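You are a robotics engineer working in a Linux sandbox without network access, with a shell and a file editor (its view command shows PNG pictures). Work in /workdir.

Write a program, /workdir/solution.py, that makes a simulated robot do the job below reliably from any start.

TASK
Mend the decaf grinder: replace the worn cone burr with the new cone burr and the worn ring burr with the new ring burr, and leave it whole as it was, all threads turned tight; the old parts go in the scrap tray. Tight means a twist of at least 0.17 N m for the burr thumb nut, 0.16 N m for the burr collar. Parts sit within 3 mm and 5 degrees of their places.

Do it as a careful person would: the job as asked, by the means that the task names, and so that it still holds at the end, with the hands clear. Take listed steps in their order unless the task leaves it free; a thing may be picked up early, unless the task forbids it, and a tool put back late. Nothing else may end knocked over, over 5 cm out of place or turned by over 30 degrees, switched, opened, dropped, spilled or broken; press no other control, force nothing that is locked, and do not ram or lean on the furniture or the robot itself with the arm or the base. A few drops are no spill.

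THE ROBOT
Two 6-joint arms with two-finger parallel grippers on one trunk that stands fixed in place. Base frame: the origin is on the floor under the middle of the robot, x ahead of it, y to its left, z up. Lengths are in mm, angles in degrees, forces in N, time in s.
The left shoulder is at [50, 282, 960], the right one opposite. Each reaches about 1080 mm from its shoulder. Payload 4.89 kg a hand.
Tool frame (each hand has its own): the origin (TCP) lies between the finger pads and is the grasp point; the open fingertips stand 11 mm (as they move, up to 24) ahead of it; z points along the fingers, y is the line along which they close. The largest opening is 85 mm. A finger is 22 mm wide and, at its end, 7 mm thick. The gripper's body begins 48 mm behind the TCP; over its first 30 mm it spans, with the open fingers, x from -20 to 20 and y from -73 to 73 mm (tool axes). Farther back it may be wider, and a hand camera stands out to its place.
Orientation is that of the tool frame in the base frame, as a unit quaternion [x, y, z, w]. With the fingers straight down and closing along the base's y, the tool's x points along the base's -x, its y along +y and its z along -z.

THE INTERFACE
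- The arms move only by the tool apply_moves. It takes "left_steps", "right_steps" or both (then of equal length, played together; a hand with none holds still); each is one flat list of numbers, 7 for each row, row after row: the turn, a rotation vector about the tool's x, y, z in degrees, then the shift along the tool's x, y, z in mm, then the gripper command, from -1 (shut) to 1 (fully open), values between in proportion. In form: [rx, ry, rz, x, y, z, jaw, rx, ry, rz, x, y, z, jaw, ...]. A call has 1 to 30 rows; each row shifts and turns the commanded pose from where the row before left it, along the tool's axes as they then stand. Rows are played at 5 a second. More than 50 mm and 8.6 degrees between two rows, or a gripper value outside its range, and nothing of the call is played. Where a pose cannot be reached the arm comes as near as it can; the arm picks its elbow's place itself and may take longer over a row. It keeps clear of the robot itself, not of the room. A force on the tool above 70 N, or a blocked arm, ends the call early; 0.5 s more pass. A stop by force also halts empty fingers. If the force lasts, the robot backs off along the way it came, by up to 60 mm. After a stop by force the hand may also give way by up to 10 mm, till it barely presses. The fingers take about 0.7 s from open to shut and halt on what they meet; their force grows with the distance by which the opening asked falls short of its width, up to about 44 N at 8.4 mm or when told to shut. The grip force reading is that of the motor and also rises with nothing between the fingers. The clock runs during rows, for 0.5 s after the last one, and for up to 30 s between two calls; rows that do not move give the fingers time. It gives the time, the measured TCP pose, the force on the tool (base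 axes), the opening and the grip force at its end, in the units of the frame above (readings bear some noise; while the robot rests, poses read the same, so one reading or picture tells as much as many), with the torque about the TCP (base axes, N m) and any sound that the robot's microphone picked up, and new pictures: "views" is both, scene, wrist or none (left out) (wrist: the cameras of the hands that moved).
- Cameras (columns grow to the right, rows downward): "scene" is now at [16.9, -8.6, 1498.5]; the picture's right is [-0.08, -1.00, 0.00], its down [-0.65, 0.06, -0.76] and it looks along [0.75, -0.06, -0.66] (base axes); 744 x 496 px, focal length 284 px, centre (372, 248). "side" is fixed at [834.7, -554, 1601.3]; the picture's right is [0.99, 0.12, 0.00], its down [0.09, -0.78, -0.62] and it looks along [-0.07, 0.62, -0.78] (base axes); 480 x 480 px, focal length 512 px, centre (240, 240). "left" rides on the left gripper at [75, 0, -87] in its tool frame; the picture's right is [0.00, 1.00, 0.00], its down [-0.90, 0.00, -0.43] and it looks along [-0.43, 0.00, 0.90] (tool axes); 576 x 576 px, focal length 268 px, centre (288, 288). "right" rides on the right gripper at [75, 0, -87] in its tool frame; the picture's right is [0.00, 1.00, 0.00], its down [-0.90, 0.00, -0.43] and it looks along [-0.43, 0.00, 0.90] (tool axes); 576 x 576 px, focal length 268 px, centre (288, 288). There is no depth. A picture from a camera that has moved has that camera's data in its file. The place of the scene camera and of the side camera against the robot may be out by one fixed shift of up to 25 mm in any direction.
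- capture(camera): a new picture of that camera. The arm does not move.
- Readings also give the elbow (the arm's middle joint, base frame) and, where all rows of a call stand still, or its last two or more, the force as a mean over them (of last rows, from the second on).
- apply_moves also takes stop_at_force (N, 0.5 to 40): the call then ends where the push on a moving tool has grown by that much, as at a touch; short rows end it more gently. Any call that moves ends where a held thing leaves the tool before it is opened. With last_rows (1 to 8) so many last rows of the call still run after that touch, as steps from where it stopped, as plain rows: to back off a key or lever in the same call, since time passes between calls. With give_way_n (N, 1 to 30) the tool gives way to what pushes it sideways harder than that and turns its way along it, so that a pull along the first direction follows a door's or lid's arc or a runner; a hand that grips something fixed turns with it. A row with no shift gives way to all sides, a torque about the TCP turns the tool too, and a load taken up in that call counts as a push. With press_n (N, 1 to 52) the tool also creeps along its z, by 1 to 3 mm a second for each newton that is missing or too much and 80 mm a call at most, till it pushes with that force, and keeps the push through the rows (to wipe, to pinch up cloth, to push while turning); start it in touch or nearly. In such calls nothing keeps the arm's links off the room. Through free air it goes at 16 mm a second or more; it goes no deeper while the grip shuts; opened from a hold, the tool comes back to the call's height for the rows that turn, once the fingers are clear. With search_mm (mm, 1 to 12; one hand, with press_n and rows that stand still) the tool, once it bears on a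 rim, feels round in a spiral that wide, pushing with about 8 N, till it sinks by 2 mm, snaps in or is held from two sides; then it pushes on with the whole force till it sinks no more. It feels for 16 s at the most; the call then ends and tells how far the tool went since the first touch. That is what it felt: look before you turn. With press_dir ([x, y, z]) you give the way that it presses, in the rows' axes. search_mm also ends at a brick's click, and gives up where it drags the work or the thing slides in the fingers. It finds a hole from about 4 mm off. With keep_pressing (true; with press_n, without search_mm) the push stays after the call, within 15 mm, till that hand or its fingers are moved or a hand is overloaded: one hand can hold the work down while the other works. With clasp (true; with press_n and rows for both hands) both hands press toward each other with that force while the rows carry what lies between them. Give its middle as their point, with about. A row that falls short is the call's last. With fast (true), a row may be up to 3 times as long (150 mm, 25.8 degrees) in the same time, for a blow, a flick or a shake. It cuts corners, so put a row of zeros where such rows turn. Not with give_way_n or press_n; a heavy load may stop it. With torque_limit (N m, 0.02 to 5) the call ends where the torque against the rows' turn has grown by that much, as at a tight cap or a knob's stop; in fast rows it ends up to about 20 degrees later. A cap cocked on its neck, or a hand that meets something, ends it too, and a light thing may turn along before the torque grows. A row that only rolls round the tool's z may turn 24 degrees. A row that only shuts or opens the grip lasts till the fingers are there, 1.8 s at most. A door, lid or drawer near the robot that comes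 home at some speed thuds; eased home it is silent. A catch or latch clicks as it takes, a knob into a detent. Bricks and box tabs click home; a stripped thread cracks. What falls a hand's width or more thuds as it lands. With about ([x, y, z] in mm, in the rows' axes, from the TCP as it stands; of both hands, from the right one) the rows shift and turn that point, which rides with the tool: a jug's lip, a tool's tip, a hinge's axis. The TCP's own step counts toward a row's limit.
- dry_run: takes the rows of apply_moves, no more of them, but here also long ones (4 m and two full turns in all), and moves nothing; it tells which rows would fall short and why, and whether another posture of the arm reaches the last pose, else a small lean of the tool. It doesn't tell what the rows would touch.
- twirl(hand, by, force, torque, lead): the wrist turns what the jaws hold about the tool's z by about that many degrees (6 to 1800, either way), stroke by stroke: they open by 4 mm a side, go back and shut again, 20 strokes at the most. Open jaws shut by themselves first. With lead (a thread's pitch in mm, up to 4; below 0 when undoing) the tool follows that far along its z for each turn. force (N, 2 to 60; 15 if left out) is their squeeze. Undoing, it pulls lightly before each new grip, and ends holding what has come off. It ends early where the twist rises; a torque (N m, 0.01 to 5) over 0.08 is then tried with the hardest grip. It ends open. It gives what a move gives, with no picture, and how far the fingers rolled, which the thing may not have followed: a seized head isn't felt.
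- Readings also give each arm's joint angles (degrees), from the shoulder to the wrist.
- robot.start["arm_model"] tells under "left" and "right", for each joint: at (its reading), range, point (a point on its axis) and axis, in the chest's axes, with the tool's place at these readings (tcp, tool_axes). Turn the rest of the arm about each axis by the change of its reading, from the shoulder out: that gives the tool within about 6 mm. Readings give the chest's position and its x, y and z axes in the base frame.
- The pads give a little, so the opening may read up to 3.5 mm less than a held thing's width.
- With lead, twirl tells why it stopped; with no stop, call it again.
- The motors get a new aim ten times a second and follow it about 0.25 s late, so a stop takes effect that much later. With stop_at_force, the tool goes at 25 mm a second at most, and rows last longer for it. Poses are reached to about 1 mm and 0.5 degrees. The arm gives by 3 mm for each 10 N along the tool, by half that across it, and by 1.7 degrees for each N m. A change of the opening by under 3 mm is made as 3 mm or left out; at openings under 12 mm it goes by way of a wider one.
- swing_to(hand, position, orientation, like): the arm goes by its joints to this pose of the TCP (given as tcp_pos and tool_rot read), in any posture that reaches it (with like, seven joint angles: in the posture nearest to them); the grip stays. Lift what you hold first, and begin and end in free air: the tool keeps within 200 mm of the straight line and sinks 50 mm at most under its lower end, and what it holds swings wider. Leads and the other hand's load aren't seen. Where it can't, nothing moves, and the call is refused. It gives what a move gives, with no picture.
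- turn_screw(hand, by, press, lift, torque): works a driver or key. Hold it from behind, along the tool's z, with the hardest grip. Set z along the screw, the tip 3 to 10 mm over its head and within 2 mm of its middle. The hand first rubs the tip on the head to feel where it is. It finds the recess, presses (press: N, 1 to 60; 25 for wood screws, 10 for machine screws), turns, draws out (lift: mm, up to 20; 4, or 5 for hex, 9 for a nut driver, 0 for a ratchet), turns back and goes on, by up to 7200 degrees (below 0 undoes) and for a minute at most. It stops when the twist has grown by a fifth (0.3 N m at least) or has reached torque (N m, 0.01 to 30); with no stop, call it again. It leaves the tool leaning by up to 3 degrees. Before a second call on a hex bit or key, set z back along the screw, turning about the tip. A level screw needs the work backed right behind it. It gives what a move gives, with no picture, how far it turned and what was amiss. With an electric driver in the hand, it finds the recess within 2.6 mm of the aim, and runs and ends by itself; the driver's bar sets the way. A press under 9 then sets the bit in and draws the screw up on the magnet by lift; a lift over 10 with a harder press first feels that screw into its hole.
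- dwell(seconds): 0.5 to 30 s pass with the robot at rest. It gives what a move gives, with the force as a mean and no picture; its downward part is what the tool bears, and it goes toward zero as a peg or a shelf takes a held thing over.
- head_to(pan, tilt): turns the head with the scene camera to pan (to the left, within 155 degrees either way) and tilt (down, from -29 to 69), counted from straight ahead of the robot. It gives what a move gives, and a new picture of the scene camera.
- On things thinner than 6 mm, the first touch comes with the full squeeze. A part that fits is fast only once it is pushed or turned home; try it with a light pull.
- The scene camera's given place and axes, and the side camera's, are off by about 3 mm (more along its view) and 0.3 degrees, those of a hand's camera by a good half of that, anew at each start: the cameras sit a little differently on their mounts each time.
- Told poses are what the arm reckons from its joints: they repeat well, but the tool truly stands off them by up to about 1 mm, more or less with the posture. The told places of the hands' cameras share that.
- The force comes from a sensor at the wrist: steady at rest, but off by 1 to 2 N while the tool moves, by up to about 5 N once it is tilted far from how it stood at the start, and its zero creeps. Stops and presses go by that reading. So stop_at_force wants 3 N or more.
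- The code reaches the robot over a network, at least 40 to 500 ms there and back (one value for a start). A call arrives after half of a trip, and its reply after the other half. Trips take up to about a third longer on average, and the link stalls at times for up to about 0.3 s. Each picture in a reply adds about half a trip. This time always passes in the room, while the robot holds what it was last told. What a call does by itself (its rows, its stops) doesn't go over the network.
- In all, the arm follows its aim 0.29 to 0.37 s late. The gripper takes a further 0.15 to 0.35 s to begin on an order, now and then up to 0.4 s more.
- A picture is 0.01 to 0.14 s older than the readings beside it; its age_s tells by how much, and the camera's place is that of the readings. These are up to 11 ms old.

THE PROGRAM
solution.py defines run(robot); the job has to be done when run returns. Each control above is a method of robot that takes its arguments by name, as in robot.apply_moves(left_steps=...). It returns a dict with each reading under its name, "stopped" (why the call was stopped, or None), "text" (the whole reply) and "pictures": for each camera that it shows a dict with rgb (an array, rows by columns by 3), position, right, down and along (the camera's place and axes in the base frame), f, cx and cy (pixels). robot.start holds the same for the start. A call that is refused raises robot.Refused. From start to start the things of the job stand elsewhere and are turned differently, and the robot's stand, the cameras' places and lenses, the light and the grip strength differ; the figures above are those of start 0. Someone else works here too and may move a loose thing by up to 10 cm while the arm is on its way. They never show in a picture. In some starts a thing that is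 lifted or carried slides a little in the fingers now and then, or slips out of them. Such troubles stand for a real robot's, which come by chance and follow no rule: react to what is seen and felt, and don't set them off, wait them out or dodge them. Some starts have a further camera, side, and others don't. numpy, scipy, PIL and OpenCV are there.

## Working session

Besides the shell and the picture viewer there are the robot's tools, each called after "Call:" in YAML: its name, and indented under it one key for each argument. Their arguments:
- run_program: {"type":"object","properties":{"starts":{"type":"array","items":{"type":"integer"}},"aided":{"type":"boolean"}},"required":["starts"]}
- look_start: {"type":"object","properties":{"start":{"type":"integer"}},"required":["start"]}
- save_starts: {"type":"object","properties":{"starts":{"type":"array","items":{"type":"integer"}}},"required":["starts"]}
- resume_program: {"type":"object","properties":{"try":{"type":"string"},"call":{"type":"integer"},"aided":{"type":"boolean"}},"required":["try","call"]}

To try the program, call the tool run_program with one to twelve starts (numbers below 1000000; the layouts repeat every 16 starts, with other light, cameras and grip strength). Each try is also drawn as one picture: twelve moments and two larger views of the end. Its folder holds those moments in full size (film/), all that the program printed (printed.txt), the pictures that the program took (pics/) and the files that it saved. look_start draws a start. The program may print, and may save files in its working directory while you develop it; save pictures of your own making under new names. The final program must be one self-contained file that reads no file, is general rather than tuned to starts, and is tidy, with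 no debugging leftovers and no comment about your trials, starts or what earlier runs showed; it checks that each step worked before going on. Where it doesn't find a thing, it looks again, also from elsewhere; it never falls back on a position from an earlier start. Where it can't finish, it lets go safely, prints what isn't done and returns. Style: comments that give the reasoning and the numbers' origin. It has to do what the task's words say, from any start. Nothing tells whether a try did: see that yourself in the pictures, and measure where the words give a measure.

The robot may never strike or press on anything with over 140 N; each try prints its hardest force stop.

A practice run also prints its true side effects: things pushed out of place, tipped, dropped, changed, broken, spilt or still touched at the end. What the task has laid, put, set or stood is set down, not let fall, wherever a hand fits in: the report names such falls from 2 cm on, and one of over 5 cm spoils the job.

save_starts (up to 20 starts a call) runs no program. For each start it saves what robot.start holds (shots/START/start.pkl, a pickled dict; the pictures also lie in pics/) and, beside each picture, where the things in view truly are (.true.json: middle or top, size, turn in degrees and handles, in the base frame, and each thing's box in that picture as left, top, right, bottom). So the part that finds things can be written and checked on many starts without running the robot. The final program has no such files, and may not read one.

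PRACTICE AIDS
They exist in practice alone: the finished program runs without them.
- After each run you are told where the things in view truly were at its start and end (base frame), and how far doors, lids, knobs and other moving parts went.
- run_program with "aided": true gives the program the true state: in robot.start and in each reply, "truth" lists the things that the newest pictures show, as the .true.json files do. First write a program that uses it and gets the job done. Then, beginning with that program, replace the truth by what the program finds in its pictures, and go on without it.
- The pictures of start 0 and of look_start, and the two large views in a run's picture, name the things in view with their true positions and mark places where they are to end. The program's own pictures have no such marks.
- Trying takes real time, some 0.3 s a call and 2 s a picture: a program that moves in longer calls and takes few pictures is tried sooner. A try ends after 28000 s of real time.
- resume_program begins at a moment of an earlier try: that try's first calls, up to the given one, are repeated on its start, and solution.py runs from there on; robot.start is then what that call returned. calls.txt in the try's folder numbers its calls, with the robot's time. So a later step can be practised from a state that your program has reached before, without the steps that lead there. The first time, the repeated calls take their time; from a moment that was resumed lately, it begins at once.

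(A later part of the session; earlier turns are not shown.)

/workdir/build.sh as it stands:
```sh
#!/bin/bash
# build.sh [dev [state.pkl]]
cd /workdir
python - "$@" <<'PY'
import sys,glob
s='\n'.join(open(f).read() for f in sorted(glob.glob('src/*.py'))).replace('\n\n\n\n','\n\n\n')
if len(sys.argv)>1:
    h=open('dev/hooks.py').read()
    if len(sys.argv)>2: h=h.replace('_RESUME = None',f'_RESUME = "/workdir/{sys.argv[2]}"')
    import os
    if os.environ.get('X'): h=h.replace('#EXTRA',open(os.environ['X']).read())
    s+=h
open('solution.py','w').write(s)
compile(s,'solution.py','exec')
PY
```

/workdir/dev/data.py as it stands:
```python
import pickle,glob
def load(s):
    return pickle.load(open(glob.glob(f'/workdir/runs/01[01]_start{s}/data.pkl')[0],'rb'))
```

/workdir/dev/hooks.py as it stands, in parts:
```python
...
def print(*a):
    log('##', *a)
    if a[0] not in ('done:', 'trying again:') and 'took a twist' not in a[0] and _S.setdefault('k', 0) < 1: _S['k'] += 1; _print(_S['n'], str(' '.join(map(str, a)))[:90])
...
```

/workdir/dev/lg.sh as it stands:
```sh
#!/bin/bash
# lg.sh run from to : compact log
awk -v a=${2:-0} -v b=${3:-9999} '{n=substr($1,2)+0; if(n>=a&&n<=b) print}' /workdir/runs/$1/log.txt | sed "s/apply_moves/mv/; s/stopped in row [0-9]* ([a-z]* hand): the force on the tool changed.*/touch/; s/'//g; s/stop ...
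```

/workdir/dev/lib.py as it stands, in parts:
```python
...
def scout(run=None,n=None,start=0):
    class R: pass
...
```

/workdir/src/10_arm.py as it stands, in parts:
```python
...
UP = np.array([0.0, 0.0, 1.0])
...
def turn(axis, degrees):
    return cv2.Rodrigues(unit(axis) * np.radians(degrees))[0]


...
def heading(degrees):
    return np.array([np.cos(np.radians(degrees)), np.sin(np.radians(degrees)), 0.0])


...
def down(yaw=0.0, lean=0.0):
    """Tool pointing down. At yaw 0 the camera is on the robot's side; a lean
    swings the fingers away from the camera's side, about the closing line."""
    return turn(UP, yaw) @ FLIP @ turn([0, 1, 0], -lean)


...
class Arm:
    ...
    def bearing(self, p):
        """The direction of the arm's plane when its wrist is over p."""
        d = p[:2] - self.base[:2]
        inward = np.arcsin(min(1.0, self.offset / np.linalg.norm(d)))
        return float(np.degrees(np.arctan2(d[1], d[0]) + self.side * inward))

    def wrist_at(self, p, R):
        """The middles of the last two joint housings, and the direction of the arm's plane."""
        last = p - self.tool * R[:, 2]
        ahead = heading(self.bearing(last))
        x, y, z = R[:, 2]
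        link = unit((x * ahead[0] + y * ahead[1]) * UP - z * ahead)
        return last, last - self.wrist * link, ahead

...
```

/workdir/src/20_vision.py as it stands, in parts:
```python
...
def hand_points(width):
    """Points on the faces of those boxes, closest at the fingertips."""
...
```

Call:
run_program:
  starts: [56,57,58,59,60,61,62,63,64,65,66,67]
  aided: true

```text
start 56: the program ran to its end; ended at 1887 s after 715 calls; force stops 0; side effects: none; picture: runs/023_start56/film.png
truly, at the start (base frame, mm): grinder motor unit middle [814.0, -46.0, 829.0], turned -91.0 degrees; new cone burr middle [778.0, 87.0, 785.0], turned 160.0 degrees; new ring burr middle [870.0, 231.0, 784.0], turned -161.0 degrees; burr thumb nut middle [823.0, -46.0, 881.0], turned -91.0 degrees; burr collar middle [823.0, -46.0, 869.0], turned -91.0 degrees; worn cone burr middle [823.0, -46.0, 861.0], turned -91.0 degrees; worn ring burr middle [823.0, -46.0, 860.0], turned -91.0 degrees; burr scrap top [793.0, -231.0, 776.0], turned -89.0 degrees
truly, at the end (base frame, mm): grinder motor unit middle [813.0, -46.0, 829.0], turned -91.0 degrees; new cone burr middle [822.0, -47.0, 861.0], turned 85.0 degrees; new ring burr middle [823.0, -46.0, 860.0], turned -89.0 degrees; burr thumb nut middle [822.0, -46.0, 881.0], turned -98.0 degrees; burr collar middle [822.0, -46.0, 869.0], turned -97.0 degrees; worn cone burr middle [786.0, -273.0, 789.0], turned 166.0 degrees; worn ring burr middle [801.0, -228.0, 788.0], turned -136.0 degrees; burr scrap top [793.0, -231.0, 776.0], turned -89.0 degrees; scrap tray middle [793.0, -231.0, 784.0], turned -89.0 degrees

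start 57: the program ran to its end; ended at 1639 s after 625 calls; force stops 0; side effects: none; picture: runs/023_start57/film.png
truly, at the start (base frame, mm): grinder motor unit middle [887.0, -98.0, 829.0], turned -99.0 degrees; new cone burr middle [940.0, 230.0, 785.0], turned -178.0 degrees; new ring burr middle [874.0, 105.0, 784.0], turned -8.0 degrees; burr thumb nut middle [896.0, -100.0, 881.0], turned -99.0 degrees; burr collar middle [896.0, -100.0, 869.0], turned -99.0 degrees; worn cone burr middle [896.0, -100.0, 861.0], turned -99.0 degrees; worn ring burr middle [896.0, -100.0, 860.0], turned -99.0 degrees; burr scrap top [884.0, -263.0, 776.0], turned -91.0 degrees; scrap tray middle [884.0, -263.0, 784.0], turned -91.0 degrees
truly, at the end (base frame, mm): grinder motor unit middle [888.0, -99.0, 829.0], turned -99.0 degrees; new cone burr middle [897.0, -101.0, 861.0], turned -2.0 degrees; new ring burr middle [896.0, -100.0, 860.0], turned -100.0 degrees; burr thumb nut middle [896.0, -100.0, 881.0], turned -114.0 degrees; burr collar middle [896.0, -100.0, 869.0], turned -85.0 degrees; worn cone burr middle [890.0, -223.0, 789.0], turned -23.0 degrees; worn ring burr middle [884.0, -269.0, 799.0], turned -65.0 degrees; burr scrap top [888.0, -263.0, 776.0], turned -92.0 degrees

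start 58: the program ran to its end; ended at 2214 s after 778 calls; force stops 0; side effects: none; picture: runs/023_start58/film.png
truly, at the start (base frame, mm): grinder motor unit middle [825.0, -90.0, 829.0], turned -82.0 degrees; new cone burr middle [853.0, 265.0, 779.0], turned 163.0 degrees; new ring burr middle [847.0, 20.0, 784.0], turned -173.0 degrees; burr thumb nut middle [834.0, -88.0, 881.0], turned -82.0 degrees; burr collar middle [834.0, -88.0, 869.0], turned -82.0 degrees; worn ring burr middle [834.0, -88.0, 860.0], turned -82.0 degrees; burr scrap top [833.0, -244.0, 776.0], turned -91.0 degrees
truly, at the end (base frame, mm): grinder motor unit middle [826.0, -90.0, 829.0], turned -82.0 degrees; new cone burr middle [834.0, -89.0, 861.0], turned 129.0 degrees; new ring burr middle [835.0, -89.0, 860.0], turned 99.0 degrees; burr thumb nut middle [835.0, -89.0, 881.0], turned -104.0 degrees; burr collar middle [835.0, -89.0, 869.0], turned -38.0 degrees; worn cone burr middle [842.0, -210.0, 789.0], turned -23.0 degrees; worn ring burr middle [833.0, -252.0, 788.0], turned -140.0 degrees; burr scrap top [833.0, -245.0, 776.0], turned -91.0 degrees; scrap tray middle [833.0, -245.0, 784.0], turned -91.0 degrees

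start 59: the program ran to its end; ended at 2144 s after 702 calls; force stops 0; side effects: burr old cone was dropped, not set down; picture: runs/023_start59/film.png
truly, at the start (base frame, mm): grinder motor unit middle [783.0, -46.0, 829.0], turned -70.0 degrees; new cone burr middle [922.0, 212.0, 785.0], turned 93.0 degrees; new ring burr middle [930.0, 141.0, 784.0], turned -125.0 degrees; burr thumb nut middle [791.0, -43.0, 881.0], turned -70.0 degrees; burr collar middle [791.0, -43.0, 869.0], turned -70.0 degrees; worn cone burr middle [791.0, -43.0, 861.0], turned -70.0 degrees; worn ring burr middle [791.0, -43.0, 860.0], turned -70.0 degrees; burr scrap top [787.0, -203.0, 776.0], turned -91.0 degrees; scrap tray middle [787.0, -203.0, 784.0], turned -91.0 degrees
truly, at the end (base frame, mm): grinder motor unit middle [782.0, -46.0, 829.0], turned -70.0 degrees; new cone burr middle [791.0, -43.0, 861.0], turned 74.0 degrees; new ring burr middle [790.0, -43.0, 860.0], turned 110.0 degrees; burr thumb nut middle [791.0, -43.0, 881.0], turned 85.0 degrees; burr collar middle [791.0, -43.0, 869.0], turned -62.0 degrees; worn cone burr middle [749.0, -191.0, 788.0], turned -23.0 degrees; worn ring burr middle [786.0, -210.0, 788.0], turned 6.0 degrees; burr scrap top [787.0, -204.0, 776.0], turned -91.0 degrees; scrap tray middle [787.0, -204.0, 784.0], turned -91.0 degrees

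start 60: the program ran to its end; ended at 1961 s after 746 calls; force stops 0; side effects: burr old ring was dropped, not set down; picture: runs/023_start60/film.png
truly, at the start (base frame, mm): grinder motor unit middle [871.0, -61.0, 829.0], turned -81.0 degrees; new cone burr middle [911.0, 301.0, 779.0], turned -97.0 degrees; new ring burr middle [923.0, 234.0, 784.0], turned 101.0 degrees; burr thumb nut middle [880.0, -59.0, 881.0], turned -81.0 degrees; burr collar middle [880.0, -59.0, 869.0], turned -81.0 degrees; worn cone burr middle [880.0, -59.0, 861.0], turned -81.0 degrees; worn ring burr middle [880.0, -59.0, 860.0], turned -81.0 degrees; burr scrap top [831.0, -208.0, 776.0], turned -90.0 degrees; scrap tray middle [831.0, -208.0, 784.0], turned -90.0 degrees
truly, at the end (base frame, mm): grinder motor unit middle [870.0, -60.0, 829.0], turned -82.0 degrees; new cone burr middle [879.0, -59.0, 861.0], turned -140.0 degrees; new ring burr middle [879.0, -59.0, 860.0], turned -81.0 degrees; burr thumb nut middle [879.0, -59.0, 881.0], turned -102.0 degrees; burr collar middle [879.0, -59.0, 869.0], turned -100.0 degrees; worn cone burr middle [826.0, -180.0, 789.0], turned -40.0 degrees; worn ring burr middle [800.0, -247.0, 788.0], turned 120.0 degrees; burr scrap top [827.0, -209.0, 776.0], turned -91.0 degrees; scrap tray middle [827.0, -209.0, 784.0], turned -91.0 degrees

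start 61: the program ran to its end; ended at 1645 s after 609 calls; force stops 0; side effects: none; picture: runs/023_start61/film.png
truly, at the start (base frame, mm): grinder motor unit middle [829.0, 56.0, 829.0], turned -96.0 degrees; new cone burr middle [945.0, 82.0, 785.0], turned -55.0 degrees; new ring burr middle [808.0, 276.0, 784.0], turned 75.0 degrees; burr thumb nut middle [838.0, 55.0, 881.0], turned -96.0 degrees; burr collar middle [838.0, 55.0, 869.0], turned -96.0 degrees; worn cone burr middle [838.0, 55.0, 861.0], turned -96.0 degrees; worn ring burr middle [838.0, 55.0, 860.0], turned -96.0 degrees; burr scrap top [806.0, -194.0, 776.0], turned -89.0 degrees; scrap tray middle [806.0, -194.0, 784.0], turned -89.0 degrees
truly, at the end (base frame, mm): grinder motor unit middle [829.0, 56.0, 829.0], turned -96.0 degrees; new cone burr middle [837.0, 55.0, 861.0], turned -56.0 degrees; new ring burr middle [838.0, 55.0, 860.0], turned 85.0 degrees; burr thumb nut middle [838.0, 55.0, 881.0], turned -66.0 degrees; burr collar middle [838.0, 55.0, 869.0], turned -163.0 degrees; worn cone burr middle [803.0, -233.0, 789.0], turned -43.0 degrees; worn ring burr middle [804.0, -187.0, 788.0], turned -81.0 degrees; burr scrap top [806.0, -195.0, 776.0], turned -89.0 degrees; scrap tray middle [806.0, -195.0, 784.0], turned -89.0 degrees

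start 62: the program ran to its end; ended at 1968 s after 665 calls; force stops 0; side effects: none; picture: runs/023_start62/film.png
truly, at the start (base frame, mm): grinder motor unit middle [791.0, -121.0, 829.0], turned -89.0 degrees; new cone burr middle [744.0, 10.0, 785.0], turned 59.0 degrees; new ring burr middle [785.0, 199.0, 784.0], turned -147.0 degrees; burr thumb nut middle [800.0, -121.0, 881.0], turned -89.0 degrees; burr collar middle [800.0, -121.0, 869.0], turned -89.0 degrees; worn cone burr middle [800.0, -121.0, 861.0], turned -89.0 degrees; worn ring burr middle [800.0, -121.0, 860.0], turned -89.0 degrees; burr scrap top [729.0, -267.0, 776.0], turned -90.0 degrees; scrap tray middle [729.0, -267.0, 784.0], turned -90.0 degrees; grinder service board middle [766.0, -62.0, 766.0], turned -90.0 degrees
truly, at the end (base frame, mm): grinder motor unit middle [791.0, -121.0, 829.0], turned -89.0 degrees; new cone burr middle [800.0, -121.0, 861.0], turned 44.0 degrees; new ring burr middle [800.0, -121.0, 860.0], turned -92.0 degrees; burr thumb nut middle [800.0, -121.0, 881.0], turned -4.0 degrees; burr collar middle [800.0, -121.0, 869.0], turned 113.0 degrees; worn cone burr middle [729.0, -229.0, 789.0], turned -16.0 degrees; worn ring burr middle [730.0, -275.0, 788.0], turned -105.0 degrees; burr scrap top [729.0, -267.0, 776.0], turned -90.0 degrees; scrap tray middle [729.0, -267.0, 784.0], turned -90.0 degrees

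start 63: the program ran to its end; ended at 1840 s after 633 calls; force stops 0; side effects: none; picture: runs/023_start63/film.png
truly, at the start (base frame, mm): grinder motor unit middle [767.0, 41.0, 829.0], turned -99.0 degrees; new cone burr middle [787.0, 139.0, 785.0], turned 22.0 degrees; new ring burr middle [886.0, 25.0, 784.0], turned -11.0 degrees; burr thumb nut middle [776.0, 40.0, 881.0], turned -99.0 degrees; burr collar middle [776.0, 40.0, 869.0], turned -99.0 degrees; worn cone burr middle [776.0, 40.0, 861.0], turned -99.0 degrees; worn ring burr middle [776.0, 40.0, 860.0], turned -99.0 degrees; burr scrap top [785.0, -201.0, 776.0], turned -90.0 degrees; scrap tray middle [785.0, -201.0, 784.0], turned -90.0 degrees
truly, at the end (base frame, mm): grinder motor unit middle [767.0, 41.0, 829.0], turned -99.0 degrees; new cone burr middle [776.0, 39.0, 861.0], turned 25.0 degrees; new ring burr middle [776.0, 40.0, 860.0], turned 82.0 degrees; burr thumb nut middle [776.0, 40.0, 881.0], turned -103.0 degrees; burr collar middle [776.0, 40.0, 869.0], turned -92.0 degrees; worn cone burr middle [782.0, -242.0, 789.0], turned 163.0 degrees; worn ring burr middle [783.0, -194.0, 788.0], turned -65.0 degrees; burr scrap top [784.0, -201.0, 776.0], turned -90.0 degrees; scrap tray middle [784.0, -201.0, 784.0], turned -90.0 degrees

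start 64: the program ran to its end; ended at 1202 s after 358 calls; force stops 1, the hardest at 528 N; side effects: pressed on white table with the arm or base; picture: runs/023_start64/film.png
truly, at the start (base frame, mm): grinder motor unit middle [838.0, -68.0, 829.0], turned -52.0 degrees; new cone burr middle [714.0, 13.0, 785.0], turned -160.0 degrees; new ring burr middle [783.0, 110.0, 784.0], turned 129.0 degrees; burr thumb nut middle [845.0, -63.0, 881.0], turned -52.0 degrees; burr collar middle [845.0, -63.0, 869.0], turned -52.0 degrees; worn cone burr middle [845.0, -63.0, 861.0], turned -52.0 degrees; worn ring burr middle [845.0, -63.0, 860.0], turned -52.0 degrees; burr scrap top [797.0, -240.0, 776.0], turned -89.0 degrees; scrap tray middle [797.0, -240.0, 784.0], turned -89.0 degrees
truly, at the end (base frame, mm): grinder motor unit middle [906.0, -58.0, 829.0], turned -52.0 degrees; new cone burr middle [823.0, 30.0, 785.0], turned -104.0 degrees; new ring burr middle [856.0, 119.0, 784.0], turned 129.0 degrees; burr thumb nut middle [975.0, -258.0, 779.0], turned -83.0 degrees; burr collar middle [984.0, -160.0, 791.0], turned -101.0 degrees; worn cone burr middle [865.0, -271.0, 789.0], turned 21.0 degrees; worn ring burr middle [860.0, -229.0, 788.0], turned -39.0 degrees; burr scrap top [851.0, -233.0, 776.0], turned -92.0 degrees; grinder service board middle [907.0, -25.0, 766.0], turned -90.0 degrees; scrap tray middle [851.0, -233.0, 784.0], turned -92.0 degrees; burr change leaflet middle [1109.0, 65.0, 904.0], turned -90.0 degrees
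358 stopping: the new cone burr could not be brought to the seat

start 65: the program ran to its end; ended at 1701 s after 629 calls; force stops 0; side effects: none; picture: runs/023_start65/film.png
truly, at the start (base frame, mm): grinder motor unit middle [804.0, -117.0, 829.0], turned -85.0 degrees; new cone burr middle [725.0, 8.0, 785.0], turned 122.0 degrees; new ring burr middle [801.0, -4.0, 784.0], turned 107.0 degrees; burr thumb nut middle [813.0, -116.0, 881.0], turned -85.0 degrees; burr collar middle [813.0, -116.0, 869.0], turned -85.0 degrees; worn cone burr middle [813.0, -116.0, 861.0], turned -85.0 degrees; worn ring burr middle [813.0, -116.0, 860.0], turned -85.0 degrees; burr scrap top [734.0, -262.0, 776.0], turned -92.0 degrees; scrap tray middle [734.0, -262.0, 784.0], turned -92.0 degrees; grinder service board middle [777.0, -59.0, 766.0], turned -92.0 degrees
truly, at the end (base frame, mm): grinder motor unit middle [804.0, -116.0, 829.0], turned -85.0 degrees; new cone burr middle [813.0, -115.0, 861.0], turned 116.0 degrees; new ring burr middle [813.0, -116.0, 860.0], turned 94.0 degrees; burr thumb nut middle [813.0, -116.0, 881.0], turned -81.0 degrees; burr collar middle [813.0, -116.0, 869.0], turned -81.0 degrees; worn cone burr middle [736.0, -220.0, 789.0], turned -11.0 degrees; worn ring burr middle [734.0, -270.0, 788.0], turned -99.0 degrees; burr scrap top [734.0, -262.0, 776.0], turned -92.0 degrees; scrap tray middle [734.0, -262.0, 784.0], turned -92.0 degrees

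start 66: the program ran to its end; ended at 2413 s after 511 calls; force stops 0; side effects: none; picture: runs/023_start66/film.png
truly, at the start (base frame, mm): grinder motor unit middle [790.0, 18.0, 829.0], turned -97.0 degrees; new cone burr middle [917.0, 194.0, 785.0], turned -120.0 degrees; new ring burr middle [825.0, 231.0, 784.0], turned 172.0 degrees; burr thumb nut middle [799.0, 17.0, 881.0], turned -97.0 degrees; burr collar middle [799.0, 17.0, 869.0], turned -97.0 degrees; worn ring burr middle [799.0, 17.0, 860.0], turned -97.0 degrees; burr scrap top [792.0, -151.0, 776.0], turned -92.0 degrees; scrap tray middle [792.0, -151.0, 784.0], turned -92.0 degrees
truly, at the end (base frame, mm): grinder motor unit middle [790.0, 18.0, 829.0], turned -97.0 degrees; new cone burr middle [917.0, 194.0, 785.0], turned -120.0 degrees; new ring burr middle [825.0, 231.0, 784.0], turned 172.0 degrees; burr thumb nut middle [799.0, 17.0, 881.0], turned -97.0 degrees; burr collar middle [751.0, 200.0, 802.0], turned 9.0 degrees; worn cone burr middle [799.0, 17.0, 861.0], turned -97.0 degrees; worn ring burr middle [799.0, 17.0, 860.0], turned -97.0 degrees; burr scrap top [792.0, -151.0, 776.0], turned -92.0 degrees; scrap tray middle [792.0, -151.0, 784.0], turned -92.0 degrees
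510 stopping: the collar was not found where a hand can take it

start 67: the program ran to its end; ended at 3631 s after 996 calls; force stops 0; side effects: none; picture: runs/023_start67/film.png
truly, at the start (base frame, mm): grinder motor unit middle [856.0, -184.0, 829.0], turned -54.0 degrees; new cone burr middle [822.0, 73.0, 785.0], turned -71.0 degrees; new ring burr middle [882.0, 125.0, 784.0], turned 107.0 degrees; burr thumb nut middle [864.0, -179.0, 881.0], turned -54.0 degrees; burr collar middle [864.0, -179.0, 869.0], turned -54.0 degrees; worn ring burr middle [864.0, -179.0, 860.0], turned -54.0 degrees; burr scrap top [804.0, -348.0, 776.0], turned -90.0 degrees; scrap tray middle [804.0, -348.0, 784.0], turned -90.0 degrees
truly, at the end (base frame, mm): grinder motor unit middle [856.0, -184.0, 829.0], turned -54.0 degrees; new cone burr middle [822.0, 73.0, 785.0], turned -71.0 degrees; new ring burr middle [882.0, 125.0, 784.0], turned 107.0 degrees; burr thumb nut middle [823.0, 17.0, 779.0], turned 100.0 degrees; burr collar middle [793.0, -53.0, 791.0], turned -65.0 degrees; worn cone burr middle [864.0, -179.0, 861.0], turned -54.0 degrees; worn ring burr middle [804.0, -354.0, 788.0], turned -84.0 degrees; burr scrap top [804.0, -348.0, 776.0], turned -90.0 degrees; scrap tray middle [804.0, -348.0, 784.0], turned -90.0 degrees
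995 stopping: the nut was not found where a hand can take it
```

```bash
cd /workdir; ./build.sh; for s in 56 57 58 59 60 61 62 63 65; do echo == $s; grep "took a twist\|DROP" runs/023_start$s/log.txt | cut -c1-150; done
```

```text
== 56
[95 t342] DROP collar hand [823.1 -45.8 965. ] true [823.0, -46.0, 875.0] y-88.0 t0
[253 t813] DROP new cone burr hand [821.9 -47.  979.7] true [814.0, 90.0, 784.0] y164.0 t103
[463 t1365] ## the nut took a twist of 0.31 N m and is 0.1 mm from its seat
[697 t1855] ## the collar took a twist of 0.26 N m and is 0.1 mm from its seat
== 57
[134 t382] DROP worn ring burr hand [ 883.5 -271.5  970.4] true [914.0, -234.0, 799.0] y-172.0 t90
[434 t1249] ## the nut took a twist of 0.35 N m and is 0.4 mm from its seat
[496 t1357] DROP collar hand [849.1  14.8 966.5] true [853.0, 19.0, 791.0] y-36.0 t0
[595 t1540] ## the collar took a twist of 0.26 N m and is 0.0 mm from its seat
== 58
[145 t494] DROP collar hand [785.7  91.4 965.2] true [806.0, 20.0, 803.0] y-77.0 t28
[226 t784] DROP worn ring burr hand [ 832.4 -252.   972.2] true [822.0, -277.0, 788.0] y-90.0 t0
[510 t1684] ## the nut took a twist of 0.31 N m and is 0.5 mm from its seat
[759 t2179] ## the collar took a twist of 0.26 N m and is 0.4 mm from its seat
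== 59
[173 t631] DROP nut hand [ 870.  -115.9  962.8] true [851.0, -124.0, 779.0] y167.0 t0
[198 t674] DROP worn cone burr hand [789.5 -90.8 978.9] true [749.0, -191.0, 788.0] y-23.0 t103
[457 t1535] ## the nut took a twist of 0.35 N m and is 0.3 mm from its seat
[645 t1891] ## the collar took a twist of 0.27 N m and is 0.4 mm from its seat
== 60
[186 t556] DROP worn ring burr hand [ 836.  -193.   971.4] true [801.0, -247.0, 788.0] y120.0 t0
[495 t1464] ## the nut took a twist of 0.31 N m and is 0.2 mm from its seat
[562 t1606] DROP new ring burr hand [830.5  25.7 960.5] true [830.0, 25.0, 784.0] y65.0 t0
[727 t1927] ## the collar took a twist of 0.26 N m and is 0.3 mm from its seat
== 61
[97 t326] DROP collar hand [890.4 195.5 965. ] true [870.0, 195.0, 791.0] y61.0 t180
[349 t989] DROP nut hand [836.7  54.9 964.2] true [814.0, 99.0, 849.0] y-90.0 t0
[471 t1377] ## the nut took a twist of 0.27 N m and is 0.2 mm from its seat
[587 t1607] ## the collar took a twist of 0.29 N m and is 0.1 mm from its seat
== 62
[96 t339] DROP collar hand [742.9  37.1 965.7] true [793.0, 98.0, 791.0] y-61.0 t0
[379 t1184] ## the nut took a twist of 0.27 N m and is 0.1 mm from its seat
[406 t1235] DROP new ring burr hand [789.4 -33.3 971. ] true [878.0, 23.0, 795.0] y16.0 t90
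[645 t1935] ## the collar took a twist of 0.28 N m and is 0.1 mm from its seat
== 63
[124 t408] DROP worn ring burr hand [ 773.  -115.4  972.8] true [770.0, -49.0, 784.0] y62.0 t180
[298 t1010] DROP new cone burr hand [776.5  50.9 978.4] true [781.0, 92.0, 855.0] y36.0 t0
[452 t1442] ## the nut took a twist of 0.36 N m and is 0.7 mm from its seat
[611 t1794] ## the collar took a twist of 0.29 N m and is 0.1 mm from its seat
== 65
[100 t347] DROP collar hand [789.2  -1.5 965.7] true [808.0, -104.0, 879.0] y-89.0 t30
[329 t1081] DROP nut hand [678.3 -61.  964.4] true [679.0, -62.0, 779.0] y-64.0 t0
[468 t1393] ## the nut took a twist of 0.28 N m and is 0.0 mm from its seat
[609 t1667] ## the collar took a twist of 0.26 N m and is 0.1 mm from its seat
```

```bash
cd /workdir; W=210 dev/lg.sh 023_start64 225 360 | head -70
```

```text
[228 t720] inspect new cone burr near [712.7 13.6 785.7] 0.70 [0.65, 0.17] [712.9 13.5 785.6] tilt 0 true [714.0, 13.0, 785.0] y-160.0 t0
[228 t720] plan new cone burr -> seat by right span None [ 0. 0. 42.4] pivot 0.0 to [843.8 -62. 848.2] tilt 0
[232 t726] shift pick [-0.9 0. 0. ] 0.8
[239 t736] pick new cone burr w 18.8 [-0.1 0. 41.8] pivot 0.0
[240 t738] mv {} [711.4, 13.9, 948.6] F [0.3, 0.0, 0.4] T -0.01 w 30.8 | | heard: thud
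[244 t743] DROP new cone burr hand [711.4 14.2 978.4] true [710.0, 78.0, 784.0] y-174.0 t103
[244 t743] ## trying again: the new cone burr slipped out of the fingers
[247 t747] shift check_grinder [0.2 0.2 0. ] 0.99
[253 t756] inspect new cone burr near [711.5 14.5 785.2] 0.40 [0.39, 0.32, 0.31] 
[259 t797] candidates new cone burr [[836.0, -72.0, 854.0], [664.0, 312.0, 773.0], [646.0, 328.0, 773.0], [788.0, 321.0, 773.0]] true [710.0, 78.0, 784.0] y-174.0 t103
[265 t838] inspect new cone burr near [836.3 -72.5 853.9] 0.47 [0.49, 0.49, 0.45] 
[276 t885] inspect new cone burr near [664.4 311.9 773.2] 0.33 [0.31, 0.3, 0.3] 
[278 t908] mv {} [640.1, 321.0, 840.1] F [0.5, -0.8, 0.7] T 0.04 w 85.2 | | right hand out of reach, approached as far as the arm can: row 19 (row 19: the arm would meet the other arm; short by 1.0 mm and 4.0 d
[279 t909] mv {} [640.2, 321.0, 840.2] F [0.5, -0.7, 0.5] T 0.03 w 85.2 | | right hand out of reach, approached as far as the arm can: row 1 (row 1: the arm would meet the other arm; short by 8.0 mm and 4.0 deg
[281 t910] mv {} [640.4, 320.9, 840.3] F [0.0, -0.9, 0.3] T 0.04 w 85.2 | | right hand out of reach, approached as far as the arm can: row 2 (row 2: the arm would meet the other arm; short by 1.0 mm and 7.0 deg
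[282 t911] mv {} [640.3, 320.9, 840.2] F [0.4, -1.1, 0.1] T 0.04 w 85.2 | | right hand out of reach, approached as far as the arm can: row 1 (row 1: the arm would meet the other arm; short by 1.0 mm and 7.0 deg
[284 t912] mv {} [640.4, 320.9, 840.3] F [0.1, -0.9, 0.2] T 0.04 w 85.2 | | right hand out of reach, approached as far as the arm can: row 1 (row 1: the arm would meet the other arm; short by 0.0 mm and 7.0 deg
[286 t917] inspect new cone burr near [646.3 327.8 773.2] 0.45 [0.44, 0.44, 0.41] 
[287 t937] mv {} [639.0, 320.8, 833.8] F [0.4, -0.5, 0.5] T 0.02 w 85.2 | | right hand out of reach, approached as far as the arm can: row 1 (row 1: the arm would meet the other arm; short by 7.0 mm and 0.0 deg
[295 t952] inspect new cone burr near [788.3 321. 773.2] 0.31 [0.27, 0.27, 0.25] 
[306 t988] candidates new cone burr [[708.0, 77.0, 784.0], [873.0, -398.0, 773.0], [822.0, 335.0, 773.0], [927.0, -426.0, 773.0]] true [710.0, 78.0, 784.0] y-174.0 t103
[312 t1028] inspect new cone burr near [708.3 77.4 783.9] 0.63 [0.62, 0.62, 0.6] [708.7 78.7 784.2] tilt 103 true [710.0, 78.0, 784.0] y-174.0 t103
[320 t1072] inspect new cone burr near [ 872.6 -398.3 773.2] 0.38 [0.38, 0.37, 0.32] 
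[329 t1106] inspect new cone burr near [822.2 335.3 773.2] 0.34 [0.3, 0.29, 0.27] 
[340 t1144] inspect new cone burr near [ 926.9 -425.8 773.2] 0.45 [0.44, 0.41, 0.34] 
[340 t1144] plan new cone burr -> relay by right span None [-16.3 0. 32. ] pivot 65.0 to [741. 18.6 772.2] tilt 0
[344 t1171] is_bare [741. 18.6 772.2] True
[348 t1180] shift pick [0. 0.6 0. ] 0.67
[351 t1186] pick new cone burr w 19.2 [-16.7 0. 31.7] pivot 65.0
[354 t1194] has_crept new cone burr False [-16.7 0. 31.7] pivot 65.0 mid [741.6 18.7 800.8] true [741.0, 19.0, 801.0] y-110.0 t3
[355 t1197] mv {saf4} [726.3, 34.5, 800.5] F [1.8, -1.1, 1.6] T -0.01 w 19.2 | touch
[355 t1197] lower new cone burr True at [741. 18.6 772.2] off [-0.1 0. -0.3]
[358 t1202] mv {} [826.9, 28.1, 830.0] F [40.3, -12.8, 110.7] T -4.51 w 63.6 | stopped in row 1 (right hand): the force on the tool passed its limit | the right forearm leant on something, up to 468 N | hardest
[358 t1202] ## trying again: no clear way for the right hand
[358 t1202] ## trying again: no clear way for the right hand
[358 t1202] ## trying again: no clear way for the right hand
[358 t1202] ## trying again: no clear way for the right hand
[358 t1202] ## trying again: no clear way for the right hand
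[358 t1202] ## trying again: no clear way for the right hand
[358 t1202] ## trying again: no clear way for the right hand
[358 t1202] ## trying again: no clear way for the right hand
[358 t1202] ## trying again: no clear way for the right hand
[358 t1202] ## trying again: no clear way for the right hand
[358 t1202] ## trying again: no clear way for the right hand
[358 t1202] ## trying again: no clear way for the right hand
[358 t1202] ## trying again: no clear way for the right hand
[358 t1202] ## trying again: no clear way for the right hand
[358 t1202] ## trying again: no clear way for the right hand
[358 t1202] ## trying again: no clear way for the right hand
[358 t1202] ## trying again: no clear way for the right hand
[358 t1202] ## trying again: no clear way for the right hand
[358 t1202] ## stopping: the new cone burr could not be brought to the seat
[358 t1202] ## not done: fit the new cone burr; screw the nut tight; fit the new ring burr; screw the collar tight; have the worn ring burr in the tray; have the worn cone burr in the tray
[358 t1202] ## the hands could not be drawn back: no clear way for the right hand
[358 t1202] END real 3023 cpu 496
```

```bash
cd /workdir; grep -n "^\[358\|^\[278\|^\[287" runs/023_start64/log.txt | head -3 | cut -c1-420; sed -n '352,360p' runs/023_start64/calls.txt; ls runs/023_start64/film; cat > solution.py <<'E'
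import numpy as np
def run(robot):
    s=robot.start
    for k in ('right_tcp_pos','right_tool_rot','right_joint angles','right_elbow','left_tcp_pos','left_elbow'): print(k,s.get(k))
    print(s.keys())
    for d in (5,10,20,30):
        print(d, robot.dry_run(right_steps=[0,0,0,0,0,-d,0])['text'][-300:])
    for i in range(6):
        r=robot.apply_moves(right_steps=[0,0,0,0,0,-4,0])
        print(r['right_tcp_pos'],r['right_joint angles'],r['right_elbow'],r['stopped'])
        if r['stopped']: print(r['text']); break
E
```

```text
82:[278 t908]     apply_moves {} [640.1, 321.0, 840.1] F [0.5, -0.8, 0.7] T 0.04 w 85.2 |  | right hand out of reach, approached as far as the arm can: row 19 (row 19: the arm would meet the other arm; short by 1.0 mm and 4.0 degrees)
88:[287 t937]     apply_moves {} [639.0, 320.8, 833.8] F [0.4, -0.5, 0.5] T 0.02 w 85.2 |  | right hand out of reach, approached as far as the arm can: row 1 (row 1: the arm would meet the other arm; short by 7.0 mm and 0.0 degrees)
102:[358 t1202]     apply_moves {} [826.9, 28.1, 830.0] F [40.3, -12.8, 110.7] T -4.51 w 63.6 | stopped in row 1 (right hand): the force on the tool passed its limit  | the right forearm leant on something, up to 468 N | hardest press of base, trunk or arm so far: 398 N | stops so far: 1, the hardest at 528 N
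352 1187.1 s apply_moves
353 1192.8 s apply_moves
354 1194.1 s apply_moves
355 1196.9 s apply_moves
356 1198.2 s apply_moves
357 1199.7 s apply_moves
358 1202.3 s apply_moves
00_0s.png
01_24s.png
02_51s.png
03_72s.png
04_102s.png
05_189s.png
06_326s.png
07_464s.png
08_670s.png
09_791s.png
10_988s.png
11_1202s.png
```

View /workdir/runs/023_start64/film.png

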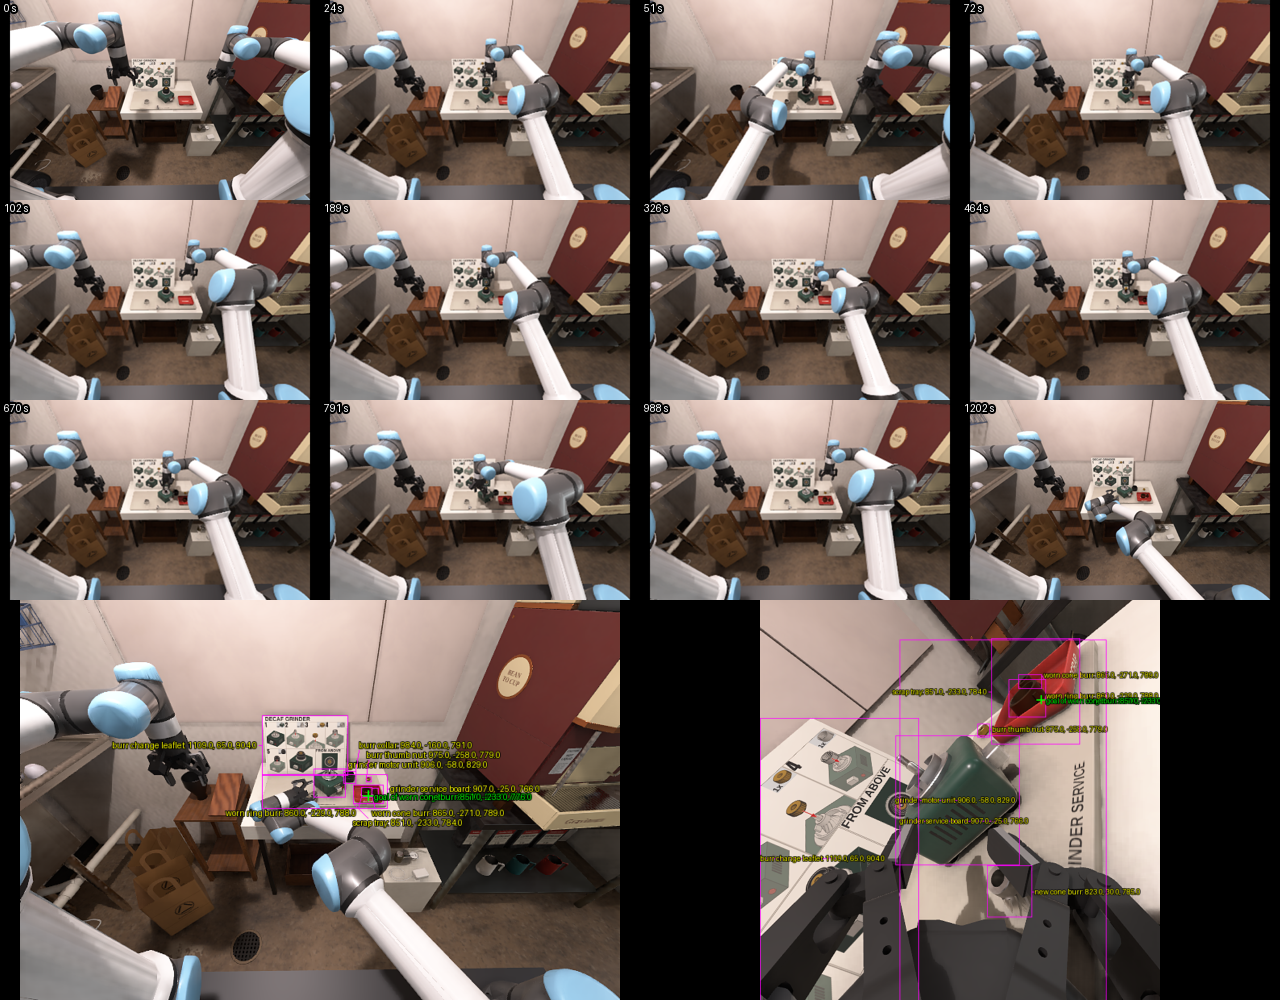

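Call:
resume_program:
  try: "023_start64"
  call: 356
  aided: true

```text
start 64: the program ran to its end; ended at 1205 s after 10 calls; force stops 0; side effects: none; picture: runs/024_start64/film.png
truly, at the start (base frame, mm): grinder motor unit middle [838.0, -68.0, 829.0], turned -52.0 degrees; new cone burr middle [714.0, 13.0, 785.0], turned -160.0 degrees; new ring burr middle [783.0, 110.0, 784.0], turned 129.0 degrees; burr thumb nut middle [845.0, -63.0, 881.0], turned -52.0 degrees; burr collar middle [845.0, -63.0, 869.0], turned -52.0 degrees; worn cone burr middle [845.0, -63.0, 861.0], turned -52.0 degrees; worn ring burr middle [845.0, -63.0, 860.0], turned -52.0 degrees; burr scrap top [797.0, -240.0, 776.0], turned -89.0 degrees; scrap tray middle [797.0, -240.0, 784.0], turned -89.0 degrees
truly, at the end (base frame, mm): grinder motor unit middle [838.0, -68.0, 829.0], turned -52.0 degrees; new cone burr middle [741.0, 19.0, 785.0], turned -111.0 degrees; new ring burr middle [783.0, 110.0, 784.0], turned 129.0 degrees; burr thumb nut middle [911.0, -260.0, 779.0], turned -72.0 degrees; burr collar middle [910.0, -164.0, 791.0], turned -97.0 degrees; worn cone burr middle [805.0, -279.0, 789.0], turned 22.0 degrees; worn ring burr middle [805.0, -236.0, 788.0], turned -37.0 degrees; burr scrap top [797.0, -240.0, 776.0], turned -89.0 degrees; grinder service board middle [830.0, -35.0, 766.0], turned -89.0 degrees; scrap tray middle [797.0, -240.0, 784.0], turned -89.0 degrees; burr change leaflet middle [1076.0, 51.0, 903.0], turned -90.0 degrees
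right_tcp_pos [726.4, 34.5, 800.6]
right_tool_rot [0.773, -0.339, 0.491, 0.216]
right_joint angles [40.4, 65.3, 0.0, 63.0, 133.2, 154.8, -95.4]
right_elbow [350.0, -165.0, 1138.0]
left_tcp_pos [560.9, 380.1, 1080.1]
left_elbow [59.9, 413.0, 1384.8]
dict_keys(['stopped', 'text', 'time', 'left_tcp_pos', 'left_tool_rot', 'left_ft_force', 'left_mean force', 'left_torque', 'left_grip_width', 'left_grasp_force', 'left_joint angles', 'left_elbow', 'right_tcp_pos', 'right_tool_rot', 'right_ft_force', 'right_mean force', 'right_torque', 'right_grip_width', 'right_grasp_force', 'right_joint angles', 'right_elbow', "right joints allow a turn about the tool's z of", 'chest position', 'chest axes', 'head pan, tilt', 'truth', 'pictures', 'arm_model'])
5 every row is in reach
10 every row is in reach
20 every row is in reach
30 every row is in reach
[724.2, 37.7, 802.6] [40.6, 65.1, 0.0, 62.8, 132.3, 154.9, -94.8] [348.0, -164.0, 1138.9] None
[721.1, 39.7, 803.3] [40.9, 64.9, 0.0, 63.0, 131.7, 154.9, -94.2] [345.9, -163.1, 1140.1] None
[719.3, 43.0, 805.6] [41.1, 64.7, 0.0, 62.8, 130.8, 154.9, -93.6] [345.1, -162.0, 1141.1] None
[717.0, 44.9, 807.4] [41.4, 64.5, 0.0, 62.8, 130.1, 154.9, -93.1] [342.9, -161.0, 1143.0] None
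[714.6, 48.3, 808.5] [41.7, 64.5, 0.0, 62.5, 129.1, 154.9, -92.4] [342.0, -159.9, 1142.9] None
[711.6, 50.8, 811.2] [41.9, 64.1, 0.0, 62.6, 128.3, 154.9, -91.7] [340.1, -159.2, 1145.2] None
```

```bash
cd /workdir; cat > solution.py <<'E'
import numpy as np
def run(robot):
    s=robot.start
    for k in ('right_tcp_pos','right_tool_rot','right_joint angles','right_elbow','right_grip_width'): print(k,s.get(k))
    print(robot.dry_run(right_steps=[0,0,0,0,0,0,1])['text'][-300:])
    r=robot.apply_moves(right_steps=[0,0,0,0,0,0,1])
    print(r['right_tcp_pos'],r['right_tool_rot'],r['right_joint angles'],r['right_elbow'],r['stopped'])
    print(r['text'][-500:])
E
```

```text
(no output)
```

Call:
resume_program:
  try: "023_start64"
  call: 357
  aided: true

```text
start 64: the program ran to its end; ended at 1203 s after 2 calls; force stops 1, the hardest at 379 N; side effects: burr board is still touched; pressed on white table with the arm or base; picture: runs/025_start64/film.png
truly, at the start (base frame, mm): grinder motor unit middle [838.0, -68.0, 829.0], turned -52.0 degrees; new cone burr middle [714.0, 13.0, 785.0], turned -160.0 degrees; new ring burr middle [783.0, 110.0, 784.0], turned 129.0 degrees; burr thumb nut middle [845.0, -63.0, 881.0], turned -52.0 degrees; burr collar middle [845.0, -63.0, 869.0], turned -52.0 degrees; worn cone burr middle [845.0, -63.0, 861.0], turned -52.0 degrees; worn ring burr middle [845.0, -63.0, 860.0], turned -52.0 degrees; burr scrap top [797.0, -240.0, 776.0], turned -89.0 degrees; scrap tray middle [797.0, -240.0, 784.0], turned -89.0 degrees
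truly, at the end (base frame, mm): grinder motor unit middle [866.0, -66.0, 829.0], turned -61.0 degrees; new cone burr middle [809.0, -8.0, 784.0], turned -163.0 degrees; new ring burr middle [875.0, 105.0, 792.0], turned 111.0 degrees; burr thumb nut middle [921.0, -259.0, 779.0], turned -75.0 degrees; burr collar middle [928.0, -163.0, 791.0], turned -102.0 degrees; worn cone burr middle [810.0, -270.0, 789.0], turned 18.0 degrees; worn ring burr middle [814.0, -227.0, 788.0], turned -42.0 degrees; burr scrap top [806.0, -231.0, 776.0], turned -94.0 degrees; grinder service board middle [860.0, -28.0, 766.0], turned -94.0 degrees; burr change leaflet middle [1083.0, 48.0, 903.0], turned -91.0 degrees; scrap tray middle [806.0, -231.0, 784.0], turned -94.0 degrees
right_tcp_pos [712.3, 49.7, 809.7]
right_tool_rot [0.773, -0.339, 0.491, 0.216]
right_joint angles [41.8, 64.2, 0.0, 62.7, 128.6, 154.9, -91.9]
right_elbow [340.1, -159.0, 1144.8]
right_grip_width 34.0
every row is in reach
[808.8, 62.1, 835.6] [0.669, -0.424, 0.61, -0.001] [38.1, 82.1, 0.0, 39.7, 172.4, 155.3, -111.3] [386.9, -155.0, 1019.1] stopped in row 1 (right hand): the force on the tool passed its limit at 379 N (the readings are from after the stop); the commanded pose is now the measured one
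 turn about the tool's z of: [130.0, -70.0]
the right forearm leant on something, up to 326 N
chest position: [-10.6, -2.5, 959.9]
chest axes: [[0.9999, -0.0005, 0.0118], [0.0004, 1.0, 0.0027], [-0.0118, -0.0027, 0.9999]]
head pan, tilt: [-0.5, 41.6]
hardest press of base, trunk or arm so far: 179 N
stops so far: 1, the hardest at 379 N
stopped in row 1 (right hand): the force on the tool passed its limit at 379 N (the readings are from after the stop); the commanded pose is now the measured one
```

```bash
cd /workdir; ./build.sh
cd dev; cat > t26.py <<'E'
from lib import *
m=scout(); arm=m.arms[1]
def gap(p,R,w):
    last,wrist,ahead=arm.wrist_at(p,R); f=wrist+arm.side*arm.offset*np.array([-ahead[1],ahead[0],0])
    H=hand_points(w); H=H[H[:,2]>-126]; d=np.linalg.norm(p+H@R.T-f,axis=1); return d.min().round(1),H[d.argmin()], ((f-p)@R).round()
p=np.array([712.3,49.7,809.7]); R=Rotation.from_quat([0.773,-0.339,0.491,0.216]).as_matrix()
for w in (34,60,85): print(w,gap(p,R,w))
p=np.array([808.8,62.1,835.6]); R=Rotation.from_quat([0.669,-0.424,0.61,-0.001]).as_matrix()
for a in (-70,0,30,60,90,110,130,140): print(a,gap(p,R@turn(UP,a),64))
p=np.array([800,-100,800.])
for fold in (0,20,30,40,50,65):
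    b=arm.bearing(p); print(fold,[float(gap(p,turn(heading(b),-fold)@down(b+y),85)[0]) for y in range(-150,151,30)])
E
python t26.py; grep -h -o "the arm would [a-z ]*" ../runs/0*/log.txt | sort | uniq -c; grep -l "would meet" ../runs/0*/log.txt
```

```text
34 (np.float64(61.5), array([  42.  ,   42.  , -112.15]), array([  54.,  102., -121.]))
60 (np.float64(61.5), array([  42.  ,   42.  , -112.15]), array([  54.,  102., -121.]))
85 (np.float64(61.4), array([ 20. ,  73.5, -78. ]), array([  54.,  102., -121.]))
-70 (np.float64(60.8), array([ -42.  ,   42.  , -112.15]), array([-101.,   52., -120.]))
0 (np.float64(65.5), array([ 10.,  63., -78.]), array([  14.,  113., -120.]))
30 (np.float64(56.3), array([  42.  ,   42.  , -112.15]), array([  69.,   91., -120.]))
60 (np.float64(20.8), array([ 103.,   24., -125.]), array([ 105.,   44., -120.]))
90 (np.float64(13.0), array([ 103.,   -8., -125.]), array([ 113.,  -14., -120.]))
110 (np.float64(28.7), array([ 103.,  -24., -125.]), array([ 101.,  -52., -120.]))
130 (np.float64(55.3), array([  42.  ,  -42.  , -112.15]), array([  77.,  -84., -120.]))
140 (np.float64(57.9), array([  42.  ,  -42.  , -112.15]), array([  62.,  -96., -120.]))
0 [173.0, 179.7, 169.5, 173.0, 179.7, 160.7, 134.3, 133.1, 143.0, 173.0, 179.7]
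20 [135.1, 145.7, 133.8, 135.1, 145.7, 133.1, 96.3, 91.9, 100.1, 135.1, 145.7]
30 [116.6, 128.6, 116.1, 116.6, 126.4, 116.1, 78.4, 71.9, 80.0, 116.6, 126.4]
40 [99.1, 112.1, 99.3, 99.1, 106.4, 99.3, 62.4, 53.0, 61.8, 99.1, 106.4]
50 [83.1, 96.8, 84.2, 83.1, 88.1, 84.2, 50.0, 35.6, 46.1, 83.1, 88.1]
65 [62.7, 77.7, 68.1, 62.7, 65.1, 65.4, 45.7, 16.0, 25.9, 62.7, 65.1]
     12 the arm would meet the other arm
      2 the arm would meet the robot
../runs/018_start27/log.txt
../runs/020_start51/log.txt
../runs/023_start64/log.txt
```

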